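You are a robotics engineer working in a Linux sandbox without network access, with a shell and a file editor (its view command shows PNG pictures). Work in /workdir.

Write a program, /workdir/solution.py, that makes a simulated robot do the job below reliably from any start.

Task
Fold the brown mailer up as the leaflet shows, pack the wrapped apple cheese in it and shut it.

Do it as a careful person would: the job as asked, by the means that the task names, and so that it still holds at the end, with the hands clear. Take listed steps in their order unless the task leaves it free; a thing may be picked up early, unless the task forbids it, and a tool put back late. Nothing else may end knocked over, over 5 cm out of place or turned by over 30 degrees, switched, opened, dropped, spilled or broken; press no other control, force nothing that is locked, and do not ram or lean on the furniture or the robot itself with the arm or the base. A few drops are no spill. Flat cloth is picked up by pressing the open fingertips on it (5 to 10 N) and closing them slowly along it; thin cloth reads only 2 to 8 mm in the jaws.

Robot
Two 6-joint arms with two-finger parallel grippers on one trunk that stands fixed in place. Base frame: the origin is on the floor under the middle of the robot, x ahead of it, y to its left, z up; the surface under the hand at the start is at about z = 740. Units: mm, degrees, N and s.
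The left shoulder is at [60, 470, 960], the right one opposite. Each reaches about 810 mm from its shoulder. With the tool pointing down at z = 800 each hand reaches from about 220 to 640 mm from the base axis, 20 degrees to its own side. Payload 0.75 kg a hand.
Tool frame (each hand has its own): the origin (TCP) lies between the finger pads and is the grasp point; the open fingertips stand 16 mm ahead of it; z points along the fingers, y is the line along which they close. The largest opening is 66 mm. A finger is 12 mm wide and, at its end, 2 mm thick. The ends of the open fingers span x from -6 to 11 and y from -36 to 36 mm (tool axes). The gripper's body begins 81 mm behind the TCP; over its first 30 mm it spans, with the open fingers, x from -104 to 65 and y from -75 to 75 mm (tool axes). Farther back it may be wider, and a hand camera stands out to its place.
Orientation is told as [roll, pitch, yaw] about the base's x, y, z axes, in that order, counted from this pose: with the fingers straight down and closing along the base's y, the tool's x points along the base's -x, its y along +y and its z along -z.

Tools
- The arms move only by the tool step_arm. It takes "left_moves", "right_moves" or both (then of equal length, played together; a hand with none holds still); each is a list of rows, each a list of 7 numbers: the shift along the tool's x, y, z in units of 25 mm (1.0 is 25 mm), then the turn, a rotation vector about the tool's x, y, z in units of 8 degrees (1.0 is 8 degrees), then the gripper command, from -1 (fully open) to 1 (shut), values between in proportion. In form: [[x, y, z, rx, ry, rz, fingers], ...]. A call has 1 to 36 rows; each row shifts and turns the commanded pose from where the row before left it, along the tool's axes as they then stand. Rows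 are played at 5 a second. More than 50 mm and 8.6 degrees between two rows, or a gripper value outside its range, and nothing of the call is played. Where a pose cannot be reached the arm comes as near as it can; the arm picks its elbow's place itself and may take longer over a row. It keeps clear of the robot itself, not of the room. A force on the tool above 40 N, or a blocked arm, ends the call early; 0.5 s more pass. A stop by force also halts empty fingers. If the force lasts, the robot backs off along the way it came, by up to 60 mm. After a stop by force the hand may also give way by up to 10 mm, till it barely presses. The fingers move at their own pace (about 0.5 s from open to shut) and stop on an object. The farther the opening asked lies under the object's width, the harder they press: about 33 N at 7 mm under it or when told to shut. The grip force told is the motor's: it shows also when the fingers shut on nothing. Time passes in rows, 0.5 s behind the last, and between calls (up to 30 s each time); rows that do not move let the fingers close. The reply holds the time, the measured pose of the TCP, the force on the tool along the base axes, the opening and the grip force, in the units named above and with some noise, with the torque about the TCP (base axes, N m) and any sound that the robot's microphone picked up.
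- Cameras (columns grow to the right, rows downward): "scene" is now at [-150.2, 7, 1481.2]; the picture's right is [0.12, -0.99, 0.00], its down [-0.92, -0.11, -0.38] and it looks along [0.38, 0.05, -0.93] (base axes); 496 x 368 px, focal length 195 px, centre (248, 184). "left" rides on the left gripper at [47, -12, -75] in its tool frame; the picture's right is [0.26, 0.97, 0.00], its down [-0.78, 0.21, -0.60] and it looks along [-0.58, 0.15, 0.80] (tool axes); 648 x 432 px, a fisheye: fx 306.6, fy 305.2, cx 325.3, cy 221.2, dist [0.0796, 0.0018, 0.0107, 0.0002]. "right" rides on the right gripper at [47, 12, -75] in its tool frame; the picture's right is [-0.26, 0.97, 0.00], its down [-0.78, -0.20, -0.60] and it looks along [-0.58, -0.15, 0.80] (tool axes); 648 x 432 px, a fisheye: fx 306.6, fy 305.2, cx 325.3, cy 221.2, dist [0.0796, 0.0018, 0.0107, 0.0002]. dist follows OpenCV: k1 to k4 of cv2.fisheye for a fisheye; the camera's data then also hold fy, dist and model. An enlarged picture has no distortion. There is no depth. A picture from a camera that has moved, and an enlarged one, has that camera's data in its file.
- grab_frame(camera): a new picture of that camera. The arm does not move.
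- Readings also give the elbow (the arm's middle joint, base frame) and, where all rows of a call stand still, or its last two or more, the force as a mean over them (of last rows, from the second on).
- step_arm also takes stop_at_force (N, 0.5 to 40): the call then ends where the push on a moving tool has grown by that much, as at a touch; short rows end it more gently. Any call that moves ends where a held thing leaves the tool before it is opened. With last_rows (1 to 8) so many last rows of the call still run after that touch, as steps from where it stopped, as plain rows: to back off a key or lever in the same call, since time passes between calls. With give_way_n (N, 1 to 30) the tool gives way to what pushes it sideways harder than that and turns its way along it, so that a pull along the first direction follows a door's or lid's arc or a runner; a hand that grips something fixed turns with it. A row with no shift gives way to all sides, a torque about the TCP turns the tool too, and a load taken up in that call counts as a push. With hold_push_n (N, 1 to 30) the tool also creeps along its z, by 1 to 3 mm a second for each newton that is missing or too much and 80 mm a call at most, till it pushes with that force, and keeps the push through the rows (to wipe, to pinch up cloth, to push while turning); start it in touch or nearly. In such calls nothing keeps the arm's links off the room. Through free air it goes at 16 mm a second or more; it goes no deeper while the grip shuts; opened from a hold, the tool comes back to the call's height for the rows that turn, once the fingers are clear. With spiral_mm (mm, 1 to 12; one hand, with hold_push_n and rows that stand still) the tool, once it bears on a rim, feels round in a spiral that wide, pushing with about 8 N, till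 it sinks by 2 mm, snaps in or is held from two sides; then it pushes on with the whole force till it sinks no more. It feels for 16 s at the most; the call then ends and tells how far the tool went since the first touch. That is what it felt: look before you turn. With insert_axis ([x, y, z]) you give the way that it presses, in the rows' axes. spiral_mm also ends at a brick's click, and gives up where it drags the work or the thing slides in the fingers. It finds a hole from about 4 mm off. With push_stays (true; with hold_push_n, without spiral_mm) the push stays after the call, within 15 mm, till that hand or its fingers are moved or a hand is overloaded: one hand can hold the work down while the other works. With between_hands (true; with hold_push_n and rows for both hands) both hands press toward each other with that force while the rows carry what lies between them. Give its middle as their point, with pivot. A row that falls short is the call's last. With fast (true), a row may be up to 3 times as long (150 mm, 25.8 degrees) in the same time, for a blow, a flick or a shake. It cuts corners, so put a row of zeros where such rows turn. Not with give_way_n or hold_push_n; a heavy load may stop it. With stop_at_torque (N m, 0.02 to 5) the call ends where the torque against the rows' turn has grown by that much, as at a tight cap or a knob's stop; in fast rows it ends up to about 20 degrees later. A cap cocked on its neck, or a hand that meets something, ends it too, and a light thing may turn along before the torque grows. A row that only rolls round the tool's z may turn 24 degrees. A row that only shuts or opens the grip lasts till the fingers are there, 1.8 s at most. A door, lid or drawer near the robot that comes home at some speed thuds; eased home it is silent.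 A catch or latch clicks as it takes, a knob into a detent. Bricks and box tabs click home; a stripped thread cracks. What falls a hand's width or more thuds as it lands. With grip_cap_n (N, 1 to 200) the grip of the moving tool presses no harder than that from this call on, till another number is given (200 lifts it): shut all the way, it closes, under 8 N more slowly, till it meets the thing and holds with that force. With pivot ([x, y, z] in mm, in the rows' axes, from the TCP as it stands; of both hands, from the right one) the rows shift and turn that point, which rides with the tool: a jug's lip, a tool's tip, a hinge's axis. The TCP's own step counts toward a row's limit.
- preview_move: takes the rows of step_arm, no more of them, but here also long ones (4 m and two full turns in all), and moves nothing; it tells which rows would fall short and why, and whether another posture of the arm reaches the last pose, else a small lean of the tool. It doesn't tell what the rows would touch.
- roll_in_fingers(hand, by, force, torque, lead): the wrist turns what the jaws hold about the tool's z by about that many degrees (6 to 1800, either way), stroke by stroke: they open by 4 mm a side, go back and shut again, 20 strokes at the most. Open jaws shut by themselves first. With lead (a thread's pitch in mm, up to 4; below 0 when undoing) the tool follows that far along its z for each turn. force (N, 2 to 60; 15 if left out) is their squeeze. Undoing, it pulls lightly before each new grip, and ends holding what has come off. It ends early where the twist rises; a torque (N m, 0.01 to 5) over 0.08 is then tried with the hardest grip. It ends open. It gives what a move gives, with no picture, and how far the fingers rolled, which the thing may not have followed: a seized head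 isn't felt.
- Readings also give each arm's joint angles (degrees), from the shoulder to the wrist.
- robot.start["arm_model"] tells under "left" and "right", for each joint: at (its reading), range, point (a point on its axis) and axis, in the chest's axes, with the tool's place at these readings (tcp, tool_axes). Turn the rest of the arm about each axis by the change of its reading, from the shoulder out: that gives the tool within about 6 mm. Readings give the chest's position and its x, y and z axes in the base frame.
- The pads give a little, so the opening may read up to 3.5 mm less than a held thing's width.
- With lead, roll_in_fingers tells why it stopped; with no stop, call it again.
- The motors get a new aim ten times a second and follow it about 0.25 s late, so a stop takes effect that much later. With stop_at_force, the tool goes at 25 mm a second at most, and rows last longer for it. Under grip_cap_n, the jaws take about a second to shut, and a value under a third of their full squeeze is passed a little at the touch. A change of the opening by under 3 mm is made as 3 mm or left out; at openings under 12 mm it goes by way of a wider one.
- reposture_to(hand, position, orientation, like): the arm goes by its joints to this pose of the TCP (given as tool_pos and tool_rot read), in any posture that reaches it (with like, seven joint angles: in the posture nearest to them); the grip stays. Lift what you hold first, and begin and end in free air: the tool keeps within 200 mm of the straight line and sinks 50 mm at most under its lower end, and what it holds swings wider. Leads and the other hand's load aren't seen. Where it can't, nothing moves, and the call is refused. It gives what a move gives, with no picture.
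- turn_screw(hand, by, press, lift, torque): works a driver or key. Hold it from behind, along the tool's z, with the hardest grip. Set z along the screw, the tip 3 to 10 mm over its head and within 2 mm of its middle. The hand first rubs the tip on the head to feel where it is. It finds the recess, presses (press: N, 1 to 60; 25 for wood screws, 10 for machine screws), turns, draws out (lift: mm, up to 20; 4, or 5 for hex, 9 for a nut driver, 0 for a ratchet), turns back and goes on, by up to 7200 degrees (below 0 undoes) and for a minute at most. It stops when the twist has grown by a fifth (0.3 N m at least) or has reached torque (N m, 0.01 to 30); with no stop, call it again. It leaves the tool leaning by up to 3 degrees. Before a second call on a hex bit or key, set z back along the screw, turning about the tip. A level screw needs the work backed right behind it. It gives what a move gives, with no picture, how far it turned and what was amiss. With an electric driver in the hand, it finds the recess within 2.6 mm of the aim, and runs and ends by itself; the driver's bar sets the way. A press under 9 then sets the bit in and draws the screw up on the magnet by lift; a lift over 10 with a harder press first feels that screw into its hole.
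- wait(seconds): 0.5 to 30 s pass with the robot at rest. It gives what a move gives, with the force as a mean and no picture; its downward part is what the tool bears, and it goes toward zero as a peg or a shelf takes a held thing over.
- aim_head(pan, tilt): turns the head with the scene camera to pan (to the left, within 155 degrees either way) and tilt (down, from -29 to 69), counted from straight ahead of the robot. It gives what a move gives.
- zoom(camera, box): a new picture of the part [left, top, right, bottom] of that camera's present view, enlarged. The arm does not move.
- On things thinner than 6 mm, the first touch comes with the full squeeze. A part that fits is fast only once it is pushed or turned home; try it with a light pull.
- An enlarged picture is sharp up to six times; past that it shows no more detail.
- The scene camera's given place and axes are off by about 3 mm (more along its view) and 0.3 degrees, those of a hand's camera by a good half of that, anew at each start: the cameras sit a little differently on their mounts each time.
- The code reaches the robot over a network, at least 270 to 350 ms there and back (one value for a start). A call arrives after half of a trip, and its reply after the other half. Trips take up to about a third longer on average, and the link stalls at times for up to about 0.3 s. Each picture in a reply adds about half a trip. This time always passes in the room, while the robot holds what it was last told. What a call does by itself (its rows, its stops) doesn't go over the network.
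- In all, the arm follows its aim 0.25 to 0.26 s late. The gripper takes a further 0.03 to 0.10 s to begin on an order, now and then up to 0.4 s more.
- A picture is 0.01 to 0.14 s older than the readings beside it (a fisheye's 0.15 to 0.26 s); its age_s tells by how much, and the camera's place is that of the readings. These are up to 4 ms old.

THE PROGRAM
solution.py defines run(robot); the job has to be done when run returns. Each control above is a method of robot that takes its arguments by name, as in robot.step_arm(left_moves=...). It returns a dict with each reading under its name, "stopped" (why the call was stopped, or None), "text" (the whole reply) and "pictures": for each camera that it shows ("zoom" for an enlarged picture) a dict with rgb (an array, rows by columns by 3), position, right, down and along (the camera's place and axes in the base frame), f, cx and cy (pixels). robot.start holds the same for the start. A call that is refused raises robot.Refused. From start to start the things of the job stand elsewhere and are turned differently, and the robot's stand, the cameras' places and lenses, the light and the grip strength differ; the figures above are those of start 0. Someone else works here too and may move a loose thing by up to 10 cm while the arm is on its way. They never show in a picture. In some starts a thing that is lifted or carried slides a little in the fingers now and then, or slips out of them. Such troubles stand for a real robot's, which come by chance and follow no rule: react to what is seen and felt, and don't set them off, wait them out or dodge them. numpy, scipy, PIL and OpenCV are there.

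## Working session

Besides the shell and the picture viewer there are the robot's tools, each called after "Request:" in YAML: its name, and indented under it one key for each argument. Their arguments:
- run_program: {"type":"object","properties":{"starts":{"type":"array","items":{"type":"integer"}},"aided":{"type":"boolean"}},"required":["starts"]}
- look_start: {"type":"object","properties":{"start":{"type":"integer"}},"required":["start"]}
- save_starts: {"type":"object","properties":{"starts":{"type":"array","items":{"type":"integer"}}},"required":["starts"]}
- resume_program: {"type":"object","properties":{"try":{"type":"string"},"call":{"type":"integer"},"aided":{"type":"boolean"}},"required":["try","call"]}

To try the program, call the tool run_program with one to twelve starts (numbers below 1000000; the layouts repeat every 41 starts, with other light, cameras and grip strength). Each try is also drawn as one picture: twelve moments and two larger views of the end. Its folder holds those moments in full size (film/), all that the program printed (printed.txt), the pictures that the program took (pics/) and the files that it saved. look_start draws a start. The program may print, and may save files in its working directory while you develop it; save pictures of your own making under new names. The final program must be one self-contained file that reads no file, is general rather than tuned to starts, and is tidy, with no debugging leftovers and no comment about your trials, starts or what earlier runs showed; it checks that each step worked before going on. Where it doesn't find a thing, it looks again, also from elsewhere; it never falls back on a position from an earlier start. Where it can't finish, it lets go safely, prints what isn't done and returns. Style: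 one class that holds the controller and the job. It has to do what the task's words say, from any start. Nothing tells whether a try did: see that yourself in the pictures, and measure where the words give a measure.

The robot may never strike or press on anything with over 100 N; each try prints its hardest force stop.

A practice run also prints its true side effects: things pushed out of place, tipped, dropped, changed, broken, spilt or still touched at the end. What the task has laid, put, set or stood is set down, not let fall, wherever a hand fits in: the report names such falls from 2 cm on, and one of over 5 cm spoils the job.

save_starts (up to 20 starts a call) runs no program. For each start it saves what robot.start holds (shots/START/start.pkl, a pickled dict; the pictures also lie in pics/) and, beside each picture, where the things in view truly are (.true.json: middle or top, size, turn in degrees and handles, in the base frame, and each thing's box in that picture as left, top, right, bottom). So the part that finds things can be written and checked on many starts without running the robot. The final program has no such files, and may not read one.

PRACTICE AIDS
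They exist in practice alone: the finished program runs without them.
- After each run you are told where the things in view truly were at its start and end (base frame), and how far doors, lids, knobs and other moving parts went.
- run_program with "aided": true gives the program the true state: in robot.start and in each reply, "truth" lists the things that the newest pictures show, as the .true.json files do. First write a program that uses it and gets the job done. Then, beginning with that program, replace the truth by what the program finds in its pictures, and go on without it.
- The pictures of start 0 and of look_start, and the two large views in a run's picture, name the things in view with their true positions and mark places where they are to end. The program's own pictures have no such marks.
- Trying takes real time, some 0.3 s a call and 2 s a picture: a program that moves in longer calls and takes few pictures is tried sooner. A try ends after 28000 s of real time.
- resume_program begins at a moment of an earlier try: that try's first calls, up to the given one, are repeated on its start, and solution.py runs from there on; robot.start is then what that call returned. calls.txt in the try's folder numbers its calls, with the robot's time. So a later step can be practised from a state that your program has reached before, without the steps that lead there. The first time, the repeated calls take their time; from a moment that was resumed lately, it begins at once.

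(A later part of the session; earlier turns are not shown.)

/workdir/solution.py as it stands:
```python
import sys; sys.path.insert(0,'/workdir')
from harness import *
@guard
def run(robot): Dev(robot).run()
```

```bash
cd /workdir && ls && md5sum core.py final_v2.py solution.py && wc -l core.py && ls runs | tail -15
```

```text
__pycache__
ag.py
ag2.pkl
ag2.py
ag3.py
an.py
box.txt
cast.py
cast2.py
cast3.py
chk.py
col.py
core.py
core_before_look.py
core_v1.py
core_v2.py
core_v3.py
core_v4.py
core_v5.py
core_v6.py
core_v7.py
core_v8.py
core_v9.py
cr.sh
cs.py
dbg.png
dev.py
dev_solution.py
dr.py
dry.py
e.sh
fc.py
final_v1.py
final_v2.py
fitk.py
fr.py
geo.py
geo2.py
harness.py
he.pkl
he.py
he2.py
he3.py
l.sh
lk.py
ls.py
o1.txt
o2.txt
pics
reach.py
rk.py
runs
s1.py
s2.py
s3.py
s65.py
sd.py
sheet.py
shots
solution.py
start0
survey.py
t.py
t1.py
t2.py
t3.py
t4.py
t5.py
t6.py
t7.py
t8.py
top.py
v.sh
vis.py
w.sh
wb.py
wb2.py
fb3aaee890bbb7085391ce49183e1b8b  core.py
fb3aaee890bbb7085391ce49183e1b8b  final_v2.py
ce24e87be218d53fa5fb2f6caf015a75  solution.py
1710 core.py
098_start1025
098_start1051
098_start65
099_start1010
099_start1044
099_start1058
099_start1063
100_start130
100_start215
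100_start2764
100_start347
100_start58113
100_start592
101_start215
102_start215
```

```bash
cd /workdir && sed -n 1,420p core.py
```

```text
"""Fold a roll-end mailer, pack the cheese in it and shut it, with two soft-jointed arms."""
import re
from collections import Counter
from contextlib import suppress

import cv2
import numpy as np
from scipy.optimize import least_squares
from scipy.spatial.distance import cdist
from scipy.spatial.transform import Rotation

LEFT, RIGHT = 1, -1
HAND = {LEFT: 'left', RIGHT: 'right'}
TABLE = 740.0                 # height of the table top
HALF = 1.4                    # half the card's thickness
TIP = 16.0                    # from the TCP to the fingertips
OPEN = 66.0                   # largest opening of the fingers
PLACE = ('x', 'y', 'heading')  # the keys that tell where a thing lies on the table


def vec(*values):
    return np.array(values, float)


def turn(x, y, z):
    """Rotation matrix of a rotation vector in degrees."""
    return cv2.Rodrigues(np.radians(vec(x, y, z)))[0]


def turn_of(matrix):
    """Rotation vector, in degrees, of a rotation matrix."""
    return Rotation.from_matrix(matrix).as_rotvec(degrees=True)


# ---------------------------------------------------------------- the arms

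DOWN = np.diag([-1.0, 1.0, -1.0])
JOINT_AXES = vec((0, 0, 1), (0, 1, 0), (0, 1, 0), (1, 0, 0), (0, 1, 0), (1, 0, 0))
JOINT_STEPS = vec((60, -470, 960), (0, 0, 0), (60, 0, 300), (300, 0, 0), (0, 0, 0), (0, 0, 0))
FLANGE = vec((0, 0, 1), (0, 1, 0), (-1, 0, 0))
WRIST_TO_TCP = 199.8
JOINT_LOW = vec(-170, -100, 8, -170, 4, -170)
JOINT_HIGH = vec(170, 68, 174, 170, 122, 170)
STIFFNESS = np.radians(vec(65, 230, 230, 60, 90, 15))            # N m per degree
CALIBRATION_SPREAD = vec(1, 1, 1, 3, 3, 4, 5, 5, 5, 2, 2, 2)     # joint zeros, shift of the arm, shift of its camera


def mirror(side):
    """Takes what is written for the left hand to the given hand."""
    return np.diag([1.0, side, 1.0])


def to_world(place, point, side=LEFT):
    """A point in the frame of a thing on the table, written for its left side, in the robot's frame."""
    return vec(place['x'], place['y'], TABLE) + point @ mirror(side) @ turn(0, 0, -place['heading'])


def from_world(place, point, side=LEFT):
    """The reverse of to_world."""
    return (point - vec(place['x'], place['y'], TABLE)) @ turn(0, 0, place['heading']) @ mirror(side)


def distance(place, other):
    return np.hypot(place['x'] - other['x'], place['y'] - other['y'])


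def displaced(place, change):
    """A thing on the table after a change of its x, y and heading."""
    return {**place, **{name: place[name] + step for name, step in zip(PLACE, change)}}


def aim(azimuth, dip, roll=0, lean=0):
    """Tool axes pointing to azimuth, dip below level, rolled about z, then leant about the closing line."""
    return turn(0, 0, azimuth) @ turn(0, dip - 90, 0) @ DOWN @ turn(0, 0, roll) @ turn(0, lean, 0)


def arm_chain(side, joints):
    """TCP, tool axes, and the origin and axis of each joint."""
    point, axes, origins, hinges = np.zeros(3), np.eye(3), [], []
    rotations = Rotation.from_rotvec(JOINT_AXES * (joints - vec(0, 0, 90, 0, 0, 0))[:, None], degrees=True)
    for step, axis, rotation in zip(JOINT_STEPS, JOINT_AXES, rotations.as_matrix()):
        point = point + axes @ step
        origins.append(point)
        hinges.append(axes @ axis)
        axes = axes @ rotation
    flip = mirror(-side)
    return (flip @ (point + axes[:, 0] * WRIST_TO_TCP), flip @ axes @ FLANGE @ flip,
            origins @ flip, -side * (hinges @ flip))


def arm_joints(side, point, axes):
    """Joint angles for a tool pose, or None where the arm does not reach it."""
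    flip = mirror(-side)
    axes = flip @ axes @ flip
    wrist = flip @ point - axes[:, 2] * WRIST_TO_TCP - JOINT_STEPS[0]
    upper, fore = np.linalg.norm(JOINT_STEPS[2]), JOINT_STEPS[3, 0]
    cosine = (wrist @ wrist - upper ** 2 - fore ** 2) / (2 * upper * fore)
    if abs(cosine) > 1:
        return None
    bend, crook = np.arccos(cosine), np.arctan2(JOINT_STEPS[2, 0], JOINT_STEPS[2, 2])
    lift = np.arctan2(np.hypot(*wrist[:2]), wrist[2]) - np.arctan2(fore * np.sin(bend), upper + fore * cosine)
    first = np.degrees([np.arctan2(wrist[1], wrist[0]), lift - crook, bend + crook])
    rest = (turn(0, 0, first[0]) @ turn(0, first[1] + first[2] - 90, 0)).T @ axes @ FLANGE.T
    joints = np.r_[first, np.degrees([np.arctan2(rest[1, 0], -rest[2, 0]), np.arccos(np.clip(rest[0, 0], -1, 1)),
                                      np.arctan2(rest[0, 1], rest[0, 2])])]
    return joints if (joints > JOINT_LOW).all() and (joints < JOINT_HIGH).all() else None


def servo_lead(side, joints, sense, force):
    """How far the joints' aim must lead them against sag, friction and a force exerted by the fingertips."""
    point, axes, origins, hinges = arm_chain(side, joints)

    def torque(at, load):
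        return np.cross(hinges, at - origins) @ load / 1000

    weight = (torque(origins[2], vec(0, 0, 9.8)) * (np.arange(6) < 2) + torque(origins[3], vec(0, 0, 2.9))
              + torque(point + axes @ vec(-10, 0, -110), vec(0, 0, 8.8)))
    friction = vec(0.3, 0.1 * abs(weight[1]), 0.62, 0.25, 0.3, 0.4)
    return (weight * vec(0, 0.15, 0.16, 0.4, 0.4, 0) + friction * sense
            + torque(point + axes[:, 2] * TIP, force) / STIFFNESS)


def lowest_corner(point, axes, opening):
    """Height over the table of the gripper's lowest corner: fingertip, knuckle, rail or camera."""
    corners = vec((6, opening / 2, TIP), (27, opening / 2 + 31, -56), (18, 75, -77))
    corners = np.r_[corners, corners * (-1, 1, 1), vec((-104, 22, -81), (65, 21, -68))]
    return (point + np.r_[corners, corners * (1, -1, 1)] @ axes.T)[:, 2].min() - TABLE


def approach(goal, offset=0):
    """A waypoint off a goal, to be reached by the joints."""
    return {**goal, 'point': goal['point'] + offset, 'free': True}


def row_between(start, end):
    """The row of step_arm that leads from one commanded pose and opening to the next."""
    shift, twist = (end[0] - start[0]) @ start[1], turn_of(start[1].T @ end[1])
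    return [*(shift / 25).tolist(), *(twist / 8).tolist(), float(np.clip(1 - 2 * end[2] / OPEN, -1, 1))]


# ---------------------------------------------------------------- the blank
# Mailer frame: origin under the middle of the base, x toward the lid, y to the left.

def cut_blank():
    """For each panel: its parent, a point and the axis of its crease, and its outline in the flat blank."""
    def whole(half):
        return half + [(x, -y) for x, y in half[::-1]]

    panels = {
        'base': (None, (61.5, 0, 0), (0, 1, 0), whole([(-61.5, 98.2), (61.5, 98.2)])),
        'front': ('base', (-61.5, 0, 0), (0, 1, 0),
                  whole([(-113.5, 1), (-116.5, 8), (-124.5, 11.5), (-124.5, 95), (-61.5, 95)])),
        'back': ('base', (61.5, 0, 0), (0, -1, 0), whole([(61.5, 95), (124.4, 95)])),
        'lid': ('back', (124.4, 0, 0), (0, -1, 0), whole([(124.4, 87), (244.1, 87)])),
        'tuck': ('lid', (244.1, 0, 0), (0, -1, 0),
                 whole([(244.1, 82.5), (284, 82.5), (293, 80), (299.6, 73.5), (302, 64.5)]))}
    ear = [(65, 95), (65, 148), (68.5, 152), (107, 152), (120, 128), (122, 95)]
    flaps = [
        ('front ear', 'front', [(-x, y) for x, y in ear]),
        ('back ear', 'back', ear),
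        ('outer', 'base', [(-63, 98.2), (-63, 161.4), (63, 161.4), (63, 98.2)]),
        ('top', '{} outer', [(-58.5, 161.4), (-58.5, 168.1), (58.5, 168.1), (58.5, 161.4)]),
        ('inner', '{} top', [(-58.5, 168.1), (-56, 229), (-45, 229), (-43, 232), (-22, 232), (-20, 229), (20, 229),
                             (22, 232), (43, 232), (45, 229), (56, 229), (58.5, 168.1)]),
        ('wing', 'lid', [(126.4, 87), (128.4, 95), (133.4, 105), (141.3, 115), (152.5, 125), (178.5, 141),
                         (219.5, 141), (238, 87)])]
    for side, hand in HAND.items():
        for name, parent, outline in flaps:
            panels[f'{hand} {name}'] = (parent.format(hand), (0, side * outline[0][1], 0), (side, 0, 0),
                                        [(x, side * y) for x, y in outline])
    return panels


def trace_blank():
    """Points along all panel edges with their outward normals and panels, and a stencil of each panel."""
    points, normals, owners, stencils = [], [], [], []
    for index, (_, _, _, outline) in enumerate(BLANK.values()):
        outline = vec(*outline)
        if cv2.contourArea(outline.astype('f4'), True) < 0:
            outline = outline[::-1]
        stencil = np.zeros(STENCIL_SIZE, np.uint8)
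        cv2.fillPoly(stencil, [np.round((outline + STENCIL_ORIGIN)[:, ::-1] * 32).astype('i4')], 1, shift=4)
        stencils.append(stencil)
        for start, end in zip(outline, np.roll(outline, -1, 0)):
            length = np.linalg.norm(end - start)
            count = int(length / 5)
            for share in (np.arange(count) + 0.5) / max(count, 1):
                points.append([*(start + share * (end - start)), 0])
                normals.append(np.cross([*(end - start), 0], (0, 0, 1)) / length)
                owners.append(index)
    return vec(*points), vec(*normals), np.array(owners), stencils


def stencil_cells(points):
    """Indices of the stencils' cells that lie under these points of the flat blank."""
    return tuple(np.clip(np.round((points + STENCIL_ORIGIN) * 2), 0, vec(*STENCIL_SIZE) - 1).astype(int).T)


BLANK = cut_blank()
PANELS = list(BLANK)
PARENTS = [PANELS.index(panel[0] or 'base') for panel in BLANK.values()]
STENCIL_ORIGIN, STENCIL_SIZE = vec(140, 250), (920, 1000)       # two cells to the millimetre
EDGE_POINTS, EDGE_NORMALS, EDGE_PANELS, STENCILS = trace_blank()
EDGE_IS_CUT = sum(STENCILS)[stencil_cells((EDGE_POINTS + EDGE_NORMALS * 1.2)[:, :2])] == 0
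EDGE_IS_HINGE = np.array([not np.cross(point - BLANK[PANELS[index]][1], BLANK[PANELS[index]][2]).any()
                          for point, index in zip(EDGE_POINTS, EDGE_PANELS)])
OUTLINES = [np.linspace(corners, np.roll(corners, -1, 0), 3, endpoint=False, axis=1).reshape(-1, 3)
            for corners in (vec(*((x, y, 0) for x, y in panel[3])) for panel in BLANK.values())]


def panel_frames(mailer):
    """Axes and origins that take each panel from the flat blank to where it is; mailer holds place and angles."""
    frames = {None: (turn(0, 0, mailer['heading']), vec(mailer['x'], mailer['y'], TABLE + HALF))}
    for name, (parent, point, axis, _) in BLANK.items():
        (axes, origin), fold = frames[parent], turn(*vec(*axis) * mailer.get(name, 0))
        frames[name] = axes @ fold, origin + axes @ (point - fold @ point)
    return [vec(*values) for values in zip(*map(frames.get, PANELS))]


def panel_frame(panel, angles):
    """Axes and origin that take one panel from the flat blank to its place in the mailer frame."""
    axes, origins = panel_frames({**angles, 'x': 0, 'y': 0, 'heading': 0})
    return axes[PANELS.index(panel)], origins[PANELS.index(panel)] - vec(0, 0, TABLE)


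def spot(panel, point, angles):
    """Where a point of the flat blank (its z counted from the card's middle) gets to in the mailer frame."""
    axes, origin = panel_frame(panel, angles)
    return axes @ point + origin


def first_hits(frames, eye, targets):
    """For rays from the eye through the targets: the first panel met (-1 for none) and how far before the target."""
    rays = targets - eye
    nearest, met = np.full(len(rays), np.inf), np.full(len(rays), -1)
    for index, (axes, origin) in enumerate(zip(*frames)):
        start, way = (eye - origin) @ axes, rays @ axes
        share = -start[2] / np.where(abs(way[:, 2]) < 1e-9, 1e-9, way[:, 2])
        on_card = STENCILS[index][stencil_cells(start[:2] + share[:, None] * way[:, :2])] > 0
        hit = (share > 0) & (share < nearest) & on_card
        nearest[hit], met[hit] = share[hit], index
    return met, (1 - nearest) * np.linalg.norm(rays, axis=1)


def panel_edges(frames, eye, depth=HALF):
    """The edge points as seen from the eye (on the rim that bounds the card), their normals and tangents."""
    axes, origins = frames[0][EDGE_PANELS], frames[1][EDGE_PANELS]
    points = np.einsum('nij,nj->ni', axes, EDGE_POINTS) + origins
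    normals, faces = np.einsum('nij,nj->ni', axes, EDGE_NORMALS), axes[:, :, 2]
    rim = -np.sign(((points - eye) * faces).sum(1) * ((points - eye) * normals).sum(1))
    return points + depth * rim[:, None] * faces, normals, np.cross(faces, normals)


# ---------------------------------------------------------------- pictures

TABLE_COLOUR = vec(0.862, 1, 0.808)    # red, green and blue of the table top


def colour_gains(picture):
    """The factors that take a camera's colour cast out, judged by the greenest of what it shows on the table."""
    colours = table_map(make_view(picture), 'rgb')[(MAP_X > 200) & (MAP_X < 620) & (abs(MAP_Y) < 520)]
    colours = colours[colours.min(1) > 40]
    if len(colours) < 200:
        return np.ones(3)
    ratios = colours[:, 1:2] / colours
    greenness = ratios.prod(1)
    return TABLE_COLOUR * np.median(ratios[greenness >= np.percentile(greenness, 75)], 0)


def make_view(picture, gains=1):
    """A picture's camera, its colours with the cast taken out, and masks of card, wrap and table."""
    def excess(image, channel):
        return (image[..., channel] - image[..., channel + 1]) / (image[..., channel] + image[..., channel + 1])

    raw = cv2.GaussianBlur(np.asarray(picture['rgb'], 'f4'), (0, 0), 0.8) + 4
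    burnt_out = np.clip((raw - 246) / 8, 0, 1)
    rgb = np.minimum(raw * np.maximum(gains, burnt_out), 259).astype('f4')
    light, redness, yellowness = rgb.mean(2), excess(rgb, 0), excess(rgb, 1)
    greenish = (redness < -0.02) & (yellowness > 0) & (light > 60)
    if greenish.mean() > 0.02:
        redness -= np.clip(np.median(redness[greenish]) + 0.07, -0.03, 0.03)
    table = (redness < -0.033) & (yellowness > -0.02)
    bright = np.median(light[table]) if table.any() else 128
    return {'eye': vec(*picture['position']), 'axes': vec(picture['right'], picture['down'], picture['along']).T,
            'focus': vec(picture['f'], picture.get('fy') or picture['f']), 'centre': vec(picture['cx'], picture['cy']),
            'fisheye': picture.get('dist'), 'light': light, 'lit': light > 0.6 * bright, 'brown': redness + yellowness,
            'rgb': rgb, 'table': (table & (light > 0.3 * bright)).astype('f4'),
            'card': ((redness > 0.03) & (yellowness > 0.05)).astype('f4'), 'card cue': excess(raw, 0),
            'wrap': ((redness > -0.033) & (rgb.max(2) > 0.7 * bright)).astype('f4'),
            'wrap cue': redness + 0.08 * np.log(light)}


def shifted(view, about, change):
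    """The view with its camera shifted by change[:3] and turned by change[3:] about a point."""
    rotation = turn(*change[3:])
    return {**view, 'eye': about + change[:3] + rotation @ (view['eye'] - about), 'axes': rotation @ view['axes']}


def project(view, points):
    """The pixels at which a view shows these points."""
    local = (points - view['eye']) @ view['axes']
    if view['fisheye'] is None:
        scale = 1 / np.maximum(local[..., 2], 1e-3)
    else:
        radius = np.maximum(np.hypot(local[..., 0], local[..., 1]), 1e-9)
        angle = np.arctan2(radius, local[..., 2])
        scale = angle * np.polyval([*view['fisheye'][::-1], 1], angle ** 2) / radius
    return local[..., :2] * scale[..., None] * view['focus'] + view['centre']


def sample(image, pixels):
    """The image's values at these pixels, zero outside it."""
    if not pixels.size:
        return np.zeros(pixels.shape[:-1] + image.shape[2:])
    grid = np.clip(pixels.reshape(-1, pixels.shape[-2], 2), -9, 9999).astype('f4')
    values = cv2.remap(image, grid, None, cv2.INTER_LINEAR, borderMode=cv2.BORDER_CONSTANT, borderValue=0)
    return values.reshape(pixels.shape[:-1] + image.shape[2:])


def across(view, points, normals, tangents):
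    """Pixels of edge points and the picture's unit directions that lead outward across the edge."""
    pixels = project(view, points)
    outward = (project(view, points + tangents * 0.2) - pixels)[:, ::-1] * (1, -1)
    outward *= np.sign(((project(view, points + normals * 0.2) - pixels) * outward).sum(1))[:, None]
    return pixels, outward / (np.linalg.norm(outward, axis=1)[:, None] + 1e-9)


def find_rims(view, inside, pixels, outward, span):
    """Across each edge point: how far off the thing ends and the table begins, and whether it was found."""
    steps = np.arange(-span - 4, span + 4.1, 0.5)
    lines = pixels[:, None] + steps[None, :, None] * outward[:, None]
    thing, table, cue = (sample(view[name], lines) for name in (inside, 'table', inside + ' cue'))
    strength = np.minimum(thing[:, :-16], table[:, 16:]) * (cue[:, 6:-10] - cue[:, 10:-6])
    best = (strength * np.exp(-0.5 * (steps[8:-8] / span) ** 2)).argmax(1)
    return steps[8:-8][best], strength[np.arange(len(best)), best] > 0.025


def fit_edges(pixels_of, measure, spread, spans, start=None):
    """Fits parameters, held near zero by their spread, so that modelled edges fall on the picture's edges.

    Returns them, their information matrix, and how many edge points agree and were found.
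    """
    values = np.zeros(len(spread)) if start is None else vec(*start)
    prior = np.diag(1 / np.square(spread))
    for span in spans:
        chosen, outward, offsets = measure(values, span)
        pixels = pixels_of(values)[chosen]
        slopes = np.stack([((pixels_of(values + 0.01 * unit)[chosen] - pixels) * outward).sum(1) / 0.01
                           for unit in np.eye(len(values))], 1)
        step, noise = np.zeros(len(values)), max(span / 5, 0.8)
        for _ in range(6):
            weights = 0.25 / (noise ** 2 + (offsets - slopes @ step) ** 2)
            information = slopes.T @ (slopes * weights[:, None]) + prior
            step = np.linalg.solve(information, slopes.T @ (weights * offsets) - prior @ values)
        values = values + step
    return values, information, int((abs(offsets - slopes @ step) < 1.5).sum()), len(offsets)


def fit_camera(view, mailer, about, spread, span):
    """The shift and turn of a camera that lay the mailer's outline on its picture."""
    frames = panel_frames(mailer)
    points, normals, tangents = panel_edges(frames, view['eye'])
    free = first_hits(frames, view['eye'], points + 3 * normals)[0] < 0
    points, normals, tangents = points[free], normals[free], tangents[free]

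    def pixels_of(change):
        return project(shifted(view, about, change), points)

    def measure(change, reach):
        pixels, outward = across(shifted(view, about, change), points, normals, tangents)
        offsets, found = find_rims(view, 'card', pixels, outward, reach)
        return found, outward[found], offsets[found]

    spans = [max(round(span * share), 4) for share in (1, 1, 0.8, 0.6, 0.4, 0.25, 0.15, 0.1, 0, 0)]
    return fit_edges(pixels_of, measure, spread, spans)


FOLD_RANGES = {'front': (0, 130), 'back': (0, 130), 'lid': (-4, 96), 'tuck': (-4, 100), 'front ear': (-60, 110),
               'back ear': (-60, 110), 'outer': (0, 96), 'top': (0, 96), 'inner': (0, 104), 'wing': (-10, 100)}
FOLDS = {name: FOLD_RANGES[name.removeprefix('left ').removeprefix('right ')] for name in PANELS[1:]}
USUAL_FOLDS = [dict(zip(names, angles)) for names, stages in (
    (('back', 'lid', 'tuck', 'left wing', 'right wing'),
     ((0, 0, 0, 0, 0), (41, 0, 0, 0, 0), (85, 0, 0, 0, 0), (88, 12, 0, 45, 45), (89, 32, 0, 86, 86),
      (90, 37, 48, 87, 87), (90, 55, 60, 87, 87), (91, 78, 43, 88, 88), (91, 91, 89, 89, 89))),
    (('front', 'left front ear', 'right front ear'), ((0, 0, 0), (20, 0, 0), (75, -10, -10), (90, -25, -30))),
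    *((('front', f'{hand} front ear', f'{hand} back ear'), ((85, 86, 90),)) for hand in HAND.values()),
    *(((f'{hand} outer', f'{hand} top', f'{hand} inner'),
       ((0, 0, 0), (0, 0, 19), (44, 0, 20), (32, 55, 18), (51, 53, 62), (90, 81, 99))) for hand in HAND.values()))
    for angles in stages]
AREA_WEIGHT, PRIOR_WEIGHT = 0.08, 7


def make_judge(view):
    """A function that tells how well a state of the mailer explains a picture, by its area and by its cut edges."""
    brown = view['brown'] / np.median(view['brown'][view['card'] > 0])
    area = view['card'] * (brown > 0.65) - np.maximum(view['table'], view['lit'] & (brown < 0.5))
    clear = cv2.erode(cv2.dilate(abs(area), np.ones((7, 7))), np.ones((15, 15)))
    cues = np.log(view['light']), 2.5 * view['card cue']
    slopes = np.stack([np.stack(np.gradient(cue)[::-1], -1) for cue in cues])
    products = cv2.GaussianBlur(np.einsum('kijm,kijn->ijmn', slopes, slopes).reshape(*area.shape, 4), (0, 0), 1.1)
    products /= max(0.03 ** 2, 7 * np.median(products[..., 0][area > 0]))

    def judge(mailer, with_edges=True):
        frames, covered = panel_frames(mailer), np.zeros(area.shape, np.uint8)
        for outline, axes, origin in zip(OUTLINES, *frames):
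            for face in (HALF, -HALF):
                corners = project(view, (outline + (0, 0, face)) @ axes.T + origin)
                cv2.fillPoly(covered, [np.round(corners * 16).astype('i4')], 1, shift=4)
        score = cv2.mean(area, covered)[0] * cv2.countNonZero(covered) * AREA_WEIGHT
        if view['fisheye'] is not None:
            return 2 * score
        if with_edges:
            outside = ((view['eye'] - frames[1]) * frames[0][:, :, 2]).sum(1) < 0
            ridge = (outside != outside[PARENTS]) | outside & (vec(*(mailer.get(name, 0) for name in PANELS)) > 60)
            sharp = EDGE_IS_CUT | EDGE_IS_HINGE & ridge[EDGE_PANELS]
            points, _, tangents = (values[sharp] for values in panel_edges(frames, view['eye'], 0))
            pixels = project(view, points)
            seen = (first_hits(frames, view['eye'], points)[1] < 4) & (sample(clear, pixels) > 0.5)
            pixels, along = pixels[seen], project(view, points[seen] + tangents[seen]) - pixels[seen]
            length = np.linalg.norm(along, axis=1) + 1e-6
```

```bash
cd /workdir && sed -n 420,850p core.py
```

```text
            length = np.linalg.norm(along, axis=1) + 1e-6
            outward = along[:, ::-1] * (1, -1) / length[:, None]
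            contrast = np.einsum('nm,nmk,nk->n', outward, sample(products, pixels).reshape(-1, 2, 2), outward)
            crowd = np.maximum(np.exp(-cdist(pixels, pixels, 'sqeuclidean') / 14) @ length / 1.35, 1)
            score += length / crowd @ np.clip(np.log(contrast + 1e-6), -2.5, 2)
        return score

    return judge


def recognise(views, before, free):
    """The state of the mailer that best explains the pictures; folds that are hidden or not free stay as before."""
    judges, before = [make_judge(view) for view in views], {**dict.fromkeys(FOLDS, 0.0), **before}
    state = dict(before)

    def merit(option, with_edges):
        changed = [name for name in FOLDS if option[name] != before[name]]
        if not all(FOLDS[name][0] - 1 < option[name] < FOLDS[name][1] + 1 for name in changed):
            return -np.inf
        return sum(judge(option, with_edges) for judge in judges) - PRIOR_WEIGHT * sum(
            min(np.sqrt(abs(option[name] - before[name]) / 10), 2) for name in changed)

    def improve(changes, with_edges=True):
        options = [state] + [{**state, **{name: change[name] for name in change if name in free or name in PLACE}}
                             for change in changes]
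        best = np.argmax([merit(option, with_edges) for option in options])
        state.update(options[best])
        return best > 0

    def improve_place(steps, with_edges):
        for step in steps:
            while improve([{name: state[name] + sign * step * unit} for name, unit in zip(PLACE, (1, 1, 0.4))
                           for sign in (1, -1)], with_edges):
                pass

    for _ in range(2):
        while improve(USUAL_FOLDS, False):
            pass
        improve_place((24, 8, 3), False)
    for step in (6, 4):
        improve_place((3, 1), True)
        while improve(USUAL_FOLDS):
            pass
        for name in free:
            improve([{name: angle} for angle in np.arange(*FOLDS[name], step)])
        for name in reversed(free):
            parent = BLANK[name][0]
            while improve([{name: state[name] + change} for change in (1.5, -1.5)] + [
                    {parent: state[parent] + change, name: state[name] - change * ratio}
                    for change in (1.5, -1.5, step, -step) for ratio in (1, 1.5, 2.5) if parent != 'base']):
                pass
    return state


def refine(view, mailer):
    """Fits the mailer's place and angles finely to its outline; also tells what share of that, in view, agrees."""
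    names, frames = list(mailer), panel_frames(mailer)
    points, normals, _ = panel_edges(frames, view['eye'])
    free = first_hits(frames, view['eye'], points + 3 * normals)[0] < 0

    def changed(change):
        return {name: mailer[name] + step for name, step in zip(names, change)}

    def edges(change):
        return [values[free] for values in panel_edges(panel_frames(changed(change)), view['eye'])]

    def measure(change, reach):
        pixels, outward = across(view, *edges(change))
        offsets, found = find_rims(view, 'card', pixels, outward, reach)
        return found, outward[found], offsets[found]

    change, _, agree, _ = fit_edges(lambda change: project(view, edges(change)[0]), measure,
                                    [4 if name in PLACE else 1.5 for name in names], (5, 4, 4))
    pixels, outward = across(view, *edges(change))
    in_view = sample(view['card'] + view['table'], pixels + 5 * outward) > 0.5
    return changed(change), agree / max(in_view.sum(), 0.6 * len(pixels))


MAP_CELL = 4.0
MAP_X, MAP_Y = np.meshgrid(np.arange(-100, 1100, MAP_CELL), np.arange(-800, 900, MAP_CELL), indexing='ij')


def table_map(view, mask, height=0):
    """One of the view's masks as seen from straight above."""
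    return sample(view[mask], project(view, np.stack([MAP_X, MAP_Y, np.full_like(MAP_X, TABLE + height)], -1)))


def match_shape(evidence, outlines, headings, allowed):
    """Where in the allowed cells a flat shape with table all round it matches a map best, and how well (1 at best)."""
    reach, best = int((max(np.linalg.norm(outline, axis=1).max() for outline in outlines) + 25) / MAP_CELL), (None, -1)
    for heading in headings:
        shape = np.zeros((2 * reach + 1,) * 2, np.uint8)
        for outline in outlines:
            corners = outline @ turn(0, 0, heading)[:2, :2].T / MAP_CELL + reach
            cv2.fillPoly(shape, [np.round(corners[:, ::-1]).astype('i4')], 1)
        border = cv2.dilate(shape, np.ones((11, 11), np.uint8)) - shape
        pattern = (shape / shape.sum() - border / border.sum()).astype('f4') / 2
        score = cv2.filter2D(evidence, -1, pattern, borderType=cv2.BORDER_CONSTANT) * allowed
        cell = np.unravel_index(score.argmax(), score.shape)
        if score[cell] > best[1]:
            best = {'x': MAP_X[cell], 'y': MAP_Y[cell], 'heading': float(heading)}, score[cell]
    return best


def match_blank(view):
    """The rough place of the flat blank, and how well it matches there."""
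    outlines = [vec(*panel[3]) for panel in BLANK.values()]
    return match_shape(table_map(view, 'card') - table_map(view, 'table'), outlines, range(-180, 180, 4),
                       (MAP_X > 120) & (MAP_X < 650))


CHEESE = vec(120, 55, 32)
CHEESE_ROUNDING = 0.6         # how far its rounded edges lie inside a sharp block's


def match_cheese(view, mailer, near=None):
    """The rough place of the cheese, outside the mailer and perhaps near a place, and how well it matches."""
    outline = vec((1, 1), (1, -1), (-1, -1), (-1, 1)) * (CHEESE[:2] + 8) / 2
    evidence = table_map(view, 'wrap', CHEESE[2] / 2) - table_map(view, 'table', CHEESE[2] / 2)
    cells = np.stack([MAP_X.ravel(), MAP_Y.ravel(), np.full(MAP_X.size, TABLE + CHEESE[2] / 2)], 1)
    evidence[first_hits(panel_frames(mailer), view['eye'], cells)[0].reshape(MAP_X.shape) >= 0] = -0.5
    allowed = (MAP_X > 180) & (MAP_X < 760) & (MAP_Y > -650) & (MAP_Y < 250)
    if near:
        allowed &= np.hypot(MAP_X - near['x'], MAP_Y - near['y']) < 140
    return match_shape(evidence, [outline], range(-90, 90, 5), allowed)


def shows_cheese_inside(view, mailer):
    """Whether the middle of the box shows wrapping rather than card."""
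    points = np.stack(np.meshgrid(np.linspace(-10, 24, 12), np.linspace(-50, 50, 30), CHEESE[2] + 2 * HALF), -1)
    brown = sample(view['brown'], project(view, to_world(mailer, points.reshape(-1, 3))))
    return np.percentile(brown, 35) < 0.7 * np.median(view['brown'][view['card'] > 0])


def fit_cheese(view, cheese, span):
    """Lays the outline of the cheese on its picture; also tells how many edge points agree."""
    eye, points, normals, tangents = from_world(cheese, view['eye']) - vec(0, 0, CHEESE[2] / 2), [], [], []
    for along in range(3):
        first, second = np.delete(np.eye(3), along, 0)
        for one, other in ((first, second), (first, -second), (-first, second), (-first, -second)):
            corner = (one + other) * CHEESE / 2
            if ((eye - corner) @ one > 0) != ((eye - corner) @ other > 0):
                for offset in np.arange(6 - CHEESE[along] / 2, CHEESE[along] / 2 - 5, 3):
                    points.append(corner - CHEESE_ROUNDING * (one + other) + np.eye(3)[along] * offset
                                  + vec(0, 0, CHEESE[2] / 2))
                    normals.append(one + other)
                    tangents.append(np.eye(3)[along])

    def pixels_of(change):
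        return project(view, to_world(displaced(cheese, change), vec(*points)))

    def measure(change, reach):
        place = displaced(cheese, change)
        back = turn(0, 0, -place['heading'])
        pixels, outward = across(view, to_world(place, vec(*points)), normals @ back, tangents @ back)
        offsets, found = find_rims(view, 'wrap', pixels, outward, reach)
        return found, outward[found], offsets[found]

    change, _, agree, _ = fit_edges(pixels_of, measure, vec(15, 15, 8), [span, span, span // 2, 6, 5])
    return displaced(cheese, change), agree


# ---------------------------------------------------------------- the job

ROBOT = {'x': 0.0, 'y': 0.0, 'heading': 0.0}
FLAT_PLACE = {'x': 304.0, 'y': 35.0, 'heading': 0.0}     # where the base lies while the blank is flat
WORK_X = 397.0                # and how far ahead of the arms once the lid is off the table
GAZE = {'pan': 5, 'tilt': 60}
MAILER_SHIFTS = (0, 0, 0), (45, 0, 0), (-45, 0, 0), (0, 45, 0), (0, -45, 0), (0, 0, 18), (0, 0, -18)
SEARCH_POSES = ((280, 470, 200), -15), ((200, 650, 200), -35), ((330, 250, 260), 25)      # hands and head's pan
STANDBY = (0, 270, 120), aim(-90, 60, -90)
CHEESE_HOLD = 10.0            # height of the fingertips on the cheese
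WALL_GRIP, WALL_LEAN = -31.0, -8.0     # where and how leant the fingers work on a side wall, to clear the lid
INSIDE_AXES = aim(-90, 77, 90)
FLAP_SPAN = 55.5, 64.5        # openings of the fingers that reach from a flap's crease to its edge
STIFF_FLAP_SPAN = 57.5, 60.9  # the same for a long crease, where the heel has to stand on the flap itself
FLAP_SQUEEZE = 46.0           # the opening asked for, at which the fingers stop if the flap slips
CREASE_FORCES = (18, 10), (20, 13), (20, 8)    # press and squeeze to lift a flap with, taken in turn
GENTLE = 6.0                  # squeeze that leaves no dent


class Stopped(Exception):
    """A step was cut short."""


class MailerJob:
    """Controls the two arms and does the job with them."""

    def __init__(self, robot):
        self.robot = robot
        self.readings = robot.start
        self.gains = {camera: colour_gains(picture) for camera, picture in robot.start['pictures'].items()}
        self.scene = make_view(robot.start['pictures']['scene'], self.gains['scene'])
        self.scene_error = (np.zeros(3), np.zeros(6))
        self.mailer = self.cheese = None
        self.waiting = self.work_place = None                       # where the cheese waits and the mailer is folded
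        self.latched = set()                                        # sides whose tabs have clicked home
        self.packed = False
        self.clicks = 0                                             # how many clicks have been heard
        self.slack = 1                                              # share of the usual leeway in the mailer's place
        self.attempts = Counter()                                   # how often each step has been begun
        self.repeats = 0                                            # and how often the present one was before
        self.calibration = {side: np.zeros(12) for side in HAND}
        self.sightings = {side: [] for side in HAND}
        self.command = {}                                           # pose that each arm was last told
        self.joints = {}                                            # joint angles that each arm is meant to have
        self.sense = {side: np.zeros(6) for side in HAND}           # which way each joint last turned
        self.trim = {side: np.zeros(6) for side in HAND}
        self.load = {side: np.zeros(3) for side in HAND}
        self.opening = {side: OPEN for side in HAND}

    # ------------------------------------------------------------ readings

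    def call(self, tool, **arguments):
        """Uses a tool of the robot, and keeps its readings and what it heard."""
        try:
            reply = getattr(self.robot, tool)(**arguments)
        except self.robot.Refused as refusal:
            raise Stopped(f'{tool} was refused') from refusal
        self.clicks += ' '.join(re.findall('heard: .*', reply['text'])).count('click')
        if 'left_tool_pos' in reply:
            self.readings = reply
        return reply

    def read(self, side, name):
        return np.array(self.readings[f'{HAND[side]}_{name}'], float)

    def read_pose(self, side):
        """The TCP and the tool axes as the motors read them."""
        rotation = Rotation.from_euler('xyz', self.read(side, 'tool_rot'), degrees=True)
        return self.read(side, 'tool_pos'), rotation.as_matrix() @ DOWN

    def read_joints(self, side):
        return np.delete(self.read(side, 'joint angles'), 2)

    def true_pose(self, side, joints=None, calibration=None):
        """The TCP and the tool axes with the calibration applied."""
        joints = self.read_joints(side) if joints is None else joints
        calibration = self.calibration[side] if calibration is None else calibration
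        point, axes = arm_chain(side, joints + calibration[:6])[:2]
        return point + calibration[6:9], axes

    def joints_for(self, side, point, axes):
        """The joint readings at which a hand truly has this pose."""
        joints = arm_joints(side, point - self.calibration[side][6:9], axes)
        if joints is None:
            raise Stopped(f'the {HAND[side]} hand cannot reach {np.round(point)}')
        return joints - self.calibration[side][:6]

    # ------------------------------------------------------------ motion

    def at(self, side, point, axes, opening=0, finger=0, force=(0, 0, 0), free=False, place=None):
        """A waypoint that puts a fingertip (1 or -1; 0 for between them) at a point of the mailer frame.

        It is written for the left hand; force is what the tip is to exert; free ones are reached by the joints.
        """
        place = place or self.mailer
        frame = turn(0, 0, place['heading']) @ mirror(side)
        tool = frame @ axes @ mirror(side)
        tip = to_world(place, point, side)
        return {'point': tip - tool @ vec(0, side * finger * opening / 2, TIP), 'tip': tip, 'axes': tool,
                'opening': opening, 'force': frame @ force, 'free': free}

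    def fingertip(self, side, finger=0, place=None):
        """Where a fingertip truly is, in the mailer frame as written for the left hand."""
        point, axes = self.true_pose(side)
        tip = point + axes @ vec(0, side * finger * self.read(side, 'width') / 2, TIP)
        return from_world(place or self.mailer, tip, side)

    def plan(self, side, way, pace):
        """Joint angles, opening and force for each row of a way; it sinks slowly near the table and never into it."""
        joints, opening, force, steps = self.joints[side], self.opening[side], self.load[side], []
        for goal in way:
            point, axes = self.true_pose(side, joints)
            end = self.joints_for(side, goal['point'], goal['axes'])
            twist, height = turn_of(axes.T @ goal['axes']), lowest_corner(goal['point'], goal['axes'], goal['opening'])
            if height < min(-6, lowest_corner(point, axes, opening)):
                raise Stopped(f'the {HAND[side]} hand would meet the table')
            count = 1 + int(max(np.linalg.norm(goal['point'] - point) / pace,
                                np.linalg.norm(twist) / min(6.5, pace / 2),
                                np.linalg.norm(goal['force'] - force) / 5,
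                                goal['free'] * abs(end - joints).max() / 9,
                                (height < 70) * (point - goal['point'])[2] / 13))
            for share in np.arange(1, count + 1) / count:
                between = joints + share * (end - joints) if goal['free'] else self.joints_for(
                    side, point + share * (goal['point'] - point), axes @ turn(*share * twist))
                steps.append((between, opening + share * (goal['opening'] - opening),
                              force + share * (goal['force'] - force)))
            joints, opening, force = end, goal['opening'], goal['force']
        return steps

    def poses_for(self, side, joints, opening, force):
        """The commanded poses (mostly one) and openings that take an arm on to these joint angles."""
        self.sense[side] = np.clip(self.sense[side] + (joints - self.joints[side]) / 0.15, -1, 1)
        lead = servo_lead(side, joints, self.sense[side], force) + self.trim[side]
        point, axes = arm_chain(side, joints + lead)[:2]
        last_point, last_axes = self.command[side]
        twist = turn_of(last_axes.T @ axes)
        count = 1 + int(max(np.linalg.norm(point - last_point) / 48, np.linalg.norm(twist) / 8.4))
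        self.command[side] = point, axes
        self.joints[side], self.opening[side], self.load[side] = joints, opening, force
        return [(last_point + share * (point - last_point), last_axes @ turn(*share * twist), opening)
                for share in np.arange(1, count + 1) / count]

    def move(self, ways, pace=25, rest=0, **options):
        """Plays a list of waypoints for each hand named; pace is the length of a row."""
        plans = {side: self.plan(side, way, pace) for side, way in ways.items()}
        for side in ways:
            self.trim[side] = np.zeros(6)
        self.play(plans, rest, **options)

    def play(self, plans, rest=0, carrying=False, **options):
        """Sends the rows. Card that slips off a finger ends a call too, but only a lost load ends the move."""
        poses = {side: [(*self.command[side], self.opening[side])] for side in plans}
        for index in range(max(map(len, plans.values())) + rest):
            for side, steps in plans.items():
                poses[side] += self.poses_for(side, *steps[min(index, len(steps) - 1)])
            total = max(map(len, poses.values())) - 1
            for way in poses.values():
                way += way[-1:] * (total + 1 - len(way))
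        done = 0
        while done < total:
            reply = self.call('step_arm', **options, **{
                HAND[side] + '_moves': [row_between(*pair) for pair in zip(way[done:done + 36], way[done + 1:])]
                for side, way in poses.items()})
            short = re.search(r'out of reach.*?row (\d+).*?short by ([\d.]+) mm', reply['text'])
            slipped = re.search(r'(?:row (\d+).*)?held thing', str(reply['stopped']))
            if not reply['stopped'] and not short:
                done += 36
                continue
            try:
                if not (slipped and not carrying or not reply['stopped'] and float(short[2]) < 2):
                    raise Stopped(reply['stopped'] or 'a pose was out of reach')
                done = min(done + int((slipped or short)[1] or 36), total)
                for side in HAND:
                    self.command_pose(side, *(poses[side][done][:2] if side in poses else self.command[side]))
            except Stopped:
                self.resume_from_readings()
                raise

    def resume_from_readings(self):
        """After a stop the arms are told to stay where they are."""
        for side in HAND:
            self.command[side], self.joints[side] = self.read_pose(side), self.read_joints(side)
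            self.load[side], self.trim[side] = np.zeros(3), np.zeros(6)

    def settle(self, *sides, within=1.5):
        """Trims the command of hands in free air until they stand where they are meant to."""
        for _ in range(3):
            plans = {}
            for side in sides:
                meant, found = self.true_pose(side, self.joints[side])[0], self.true_pose(side)[0]
                if np.linalg.norm(meant - found) > within:
                    miss = self.joints[side] - self.read_joints(side)
                    miss[3::2] = 0
                    self.sense[side] = np.where(abs(miss) > 0.15, np.sign(miss), self.sense[side])
                    self.trim[side] = self.trim[side] + 0.6 * miss
                    plans[side] = [(self.joints[side], self.opening[side], self.load[side])]
            if not plans:
                return
            self.play(plans)

    def command_pose(self, side, point, axes):
        """Commands a pose outright, which after a stop makes the command known again."""
        joints = arm_joints(side, point, axes)
        self.call('reposture_to', hand=HAND[side], position=list(point),
                  orientation=list(Rotation.from_matrix(axes @ DOWN).as_euler('xyz', True)),
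                  like=list(np.insert(self.read_joints(side) if joints is None else joints, 2, 0)))

    def reposture(self, side, point, axes):
        """Takes a hand by its joints to a pose as read."""
        self.command_pose(side, point, axes)
        self.command[side], self.joints[side] = (point, axes), arm_joints(side, point, axes)
        self.load[side], self.trim[side] = np.zeros(3), np.zeros(6)

    # ------------------------------------------------------------ looking

    def grab(self, camera):
        return make_view(self.call('grab_frame', camera=camera)['pictures'][camera], self.gains[camera])

    def zoom(self, point, size):
        """An enlarged scene picture, size millimetres wide, round a point."""
        depth, limit = (point - self.scene['eye']) @ self.scene['axes'][:, 2], vec(*self.scene['light'].shape[::-1])
        half = self.scene['focus'][0] * size / 2 / depth * limit / limit[0]
        middle = np.clip(project(self.scene, point), half, limit - half)
        reply = self.call('zoom', camera='scene', box=[int(value) for value in np.r_[middle - half, middle + half]])
        return shifted(make_view(reply['pictures']['zoom'], self.gains['scene']), *self.scene_error)

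    def survey(self):
        """A new picture of the whole table."""
        self.scene = self.grab('scene')
        return shifted(self.scene, *self.scene_error)

    def find_blank(self, level=False):
        """Finds the flat blank; with level, it also serves to set the scene camera's height and tilt right."""
        self.mailer, score = match_blank(self.survey())
        view = self.zoom(to_world(self.mailer, (85, 0, 0)), 680)
        about = to_world(self.mailer, (0, 0, 0))
        spread = vec(12, 12, 6, 0.3, 0.3, 4) if level else vec(12, 12, 0.01, 0.001, 0.001, 4)
        change, _, agree, _ = fit_camera(view, self.mailer, about, spread, 14)
        self.mailer = displaced(self.mailer, -change[[0, 1, 5]])
        if level:
            self.scene_error = to_world(self.mailer, (0, 0, 0)), change * vec(0, 0, 1, 1, 1, 0)
        return score > 0.35 and agree > 80

    def see_cheese(self):
        """Looks for the cheese on the table: near where it was last, else anywhere within reach."""
        view = self.survey()
        for near in (self.cheese, None):
            rough, score = match_cheese(view, self.mailer, near)
            if score > 0.5:
                seen, agree = fit_cheese(self.zoom(to_world(rough, (0, 0, 16)), 380), rough, 24)
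                if agree > 56:
                    self.cheese = seen
                    return True
        return False

    def guesses(self, reach):
        """States to look for: near the last place and, while the back wall is half up, rocked over onto the lid."""
        level = {name: value for name, value in self.mailer.items() if name != 'base'}
        for shift in MAILER_SHIFTS:
            start = displaced(level, vec(*shift) * reach)
            yield start
            if self.attempts['raise_back_wall',] and self.angle('back') < 55:
                yield {**start, 'base': 36, 'back': 36}

    def see_mailer(self, free, other_views=(), reach=1):
        """Looks for the mailer round its last place and reads its free folds; gives the picture that showed it."""
        for size in (560, 700):
            view = self.zoom(to_world(self.mailer, vec(30, 0, 50)), size * np.sqrt(reach))
            best, to_beat = None, 0.56
```

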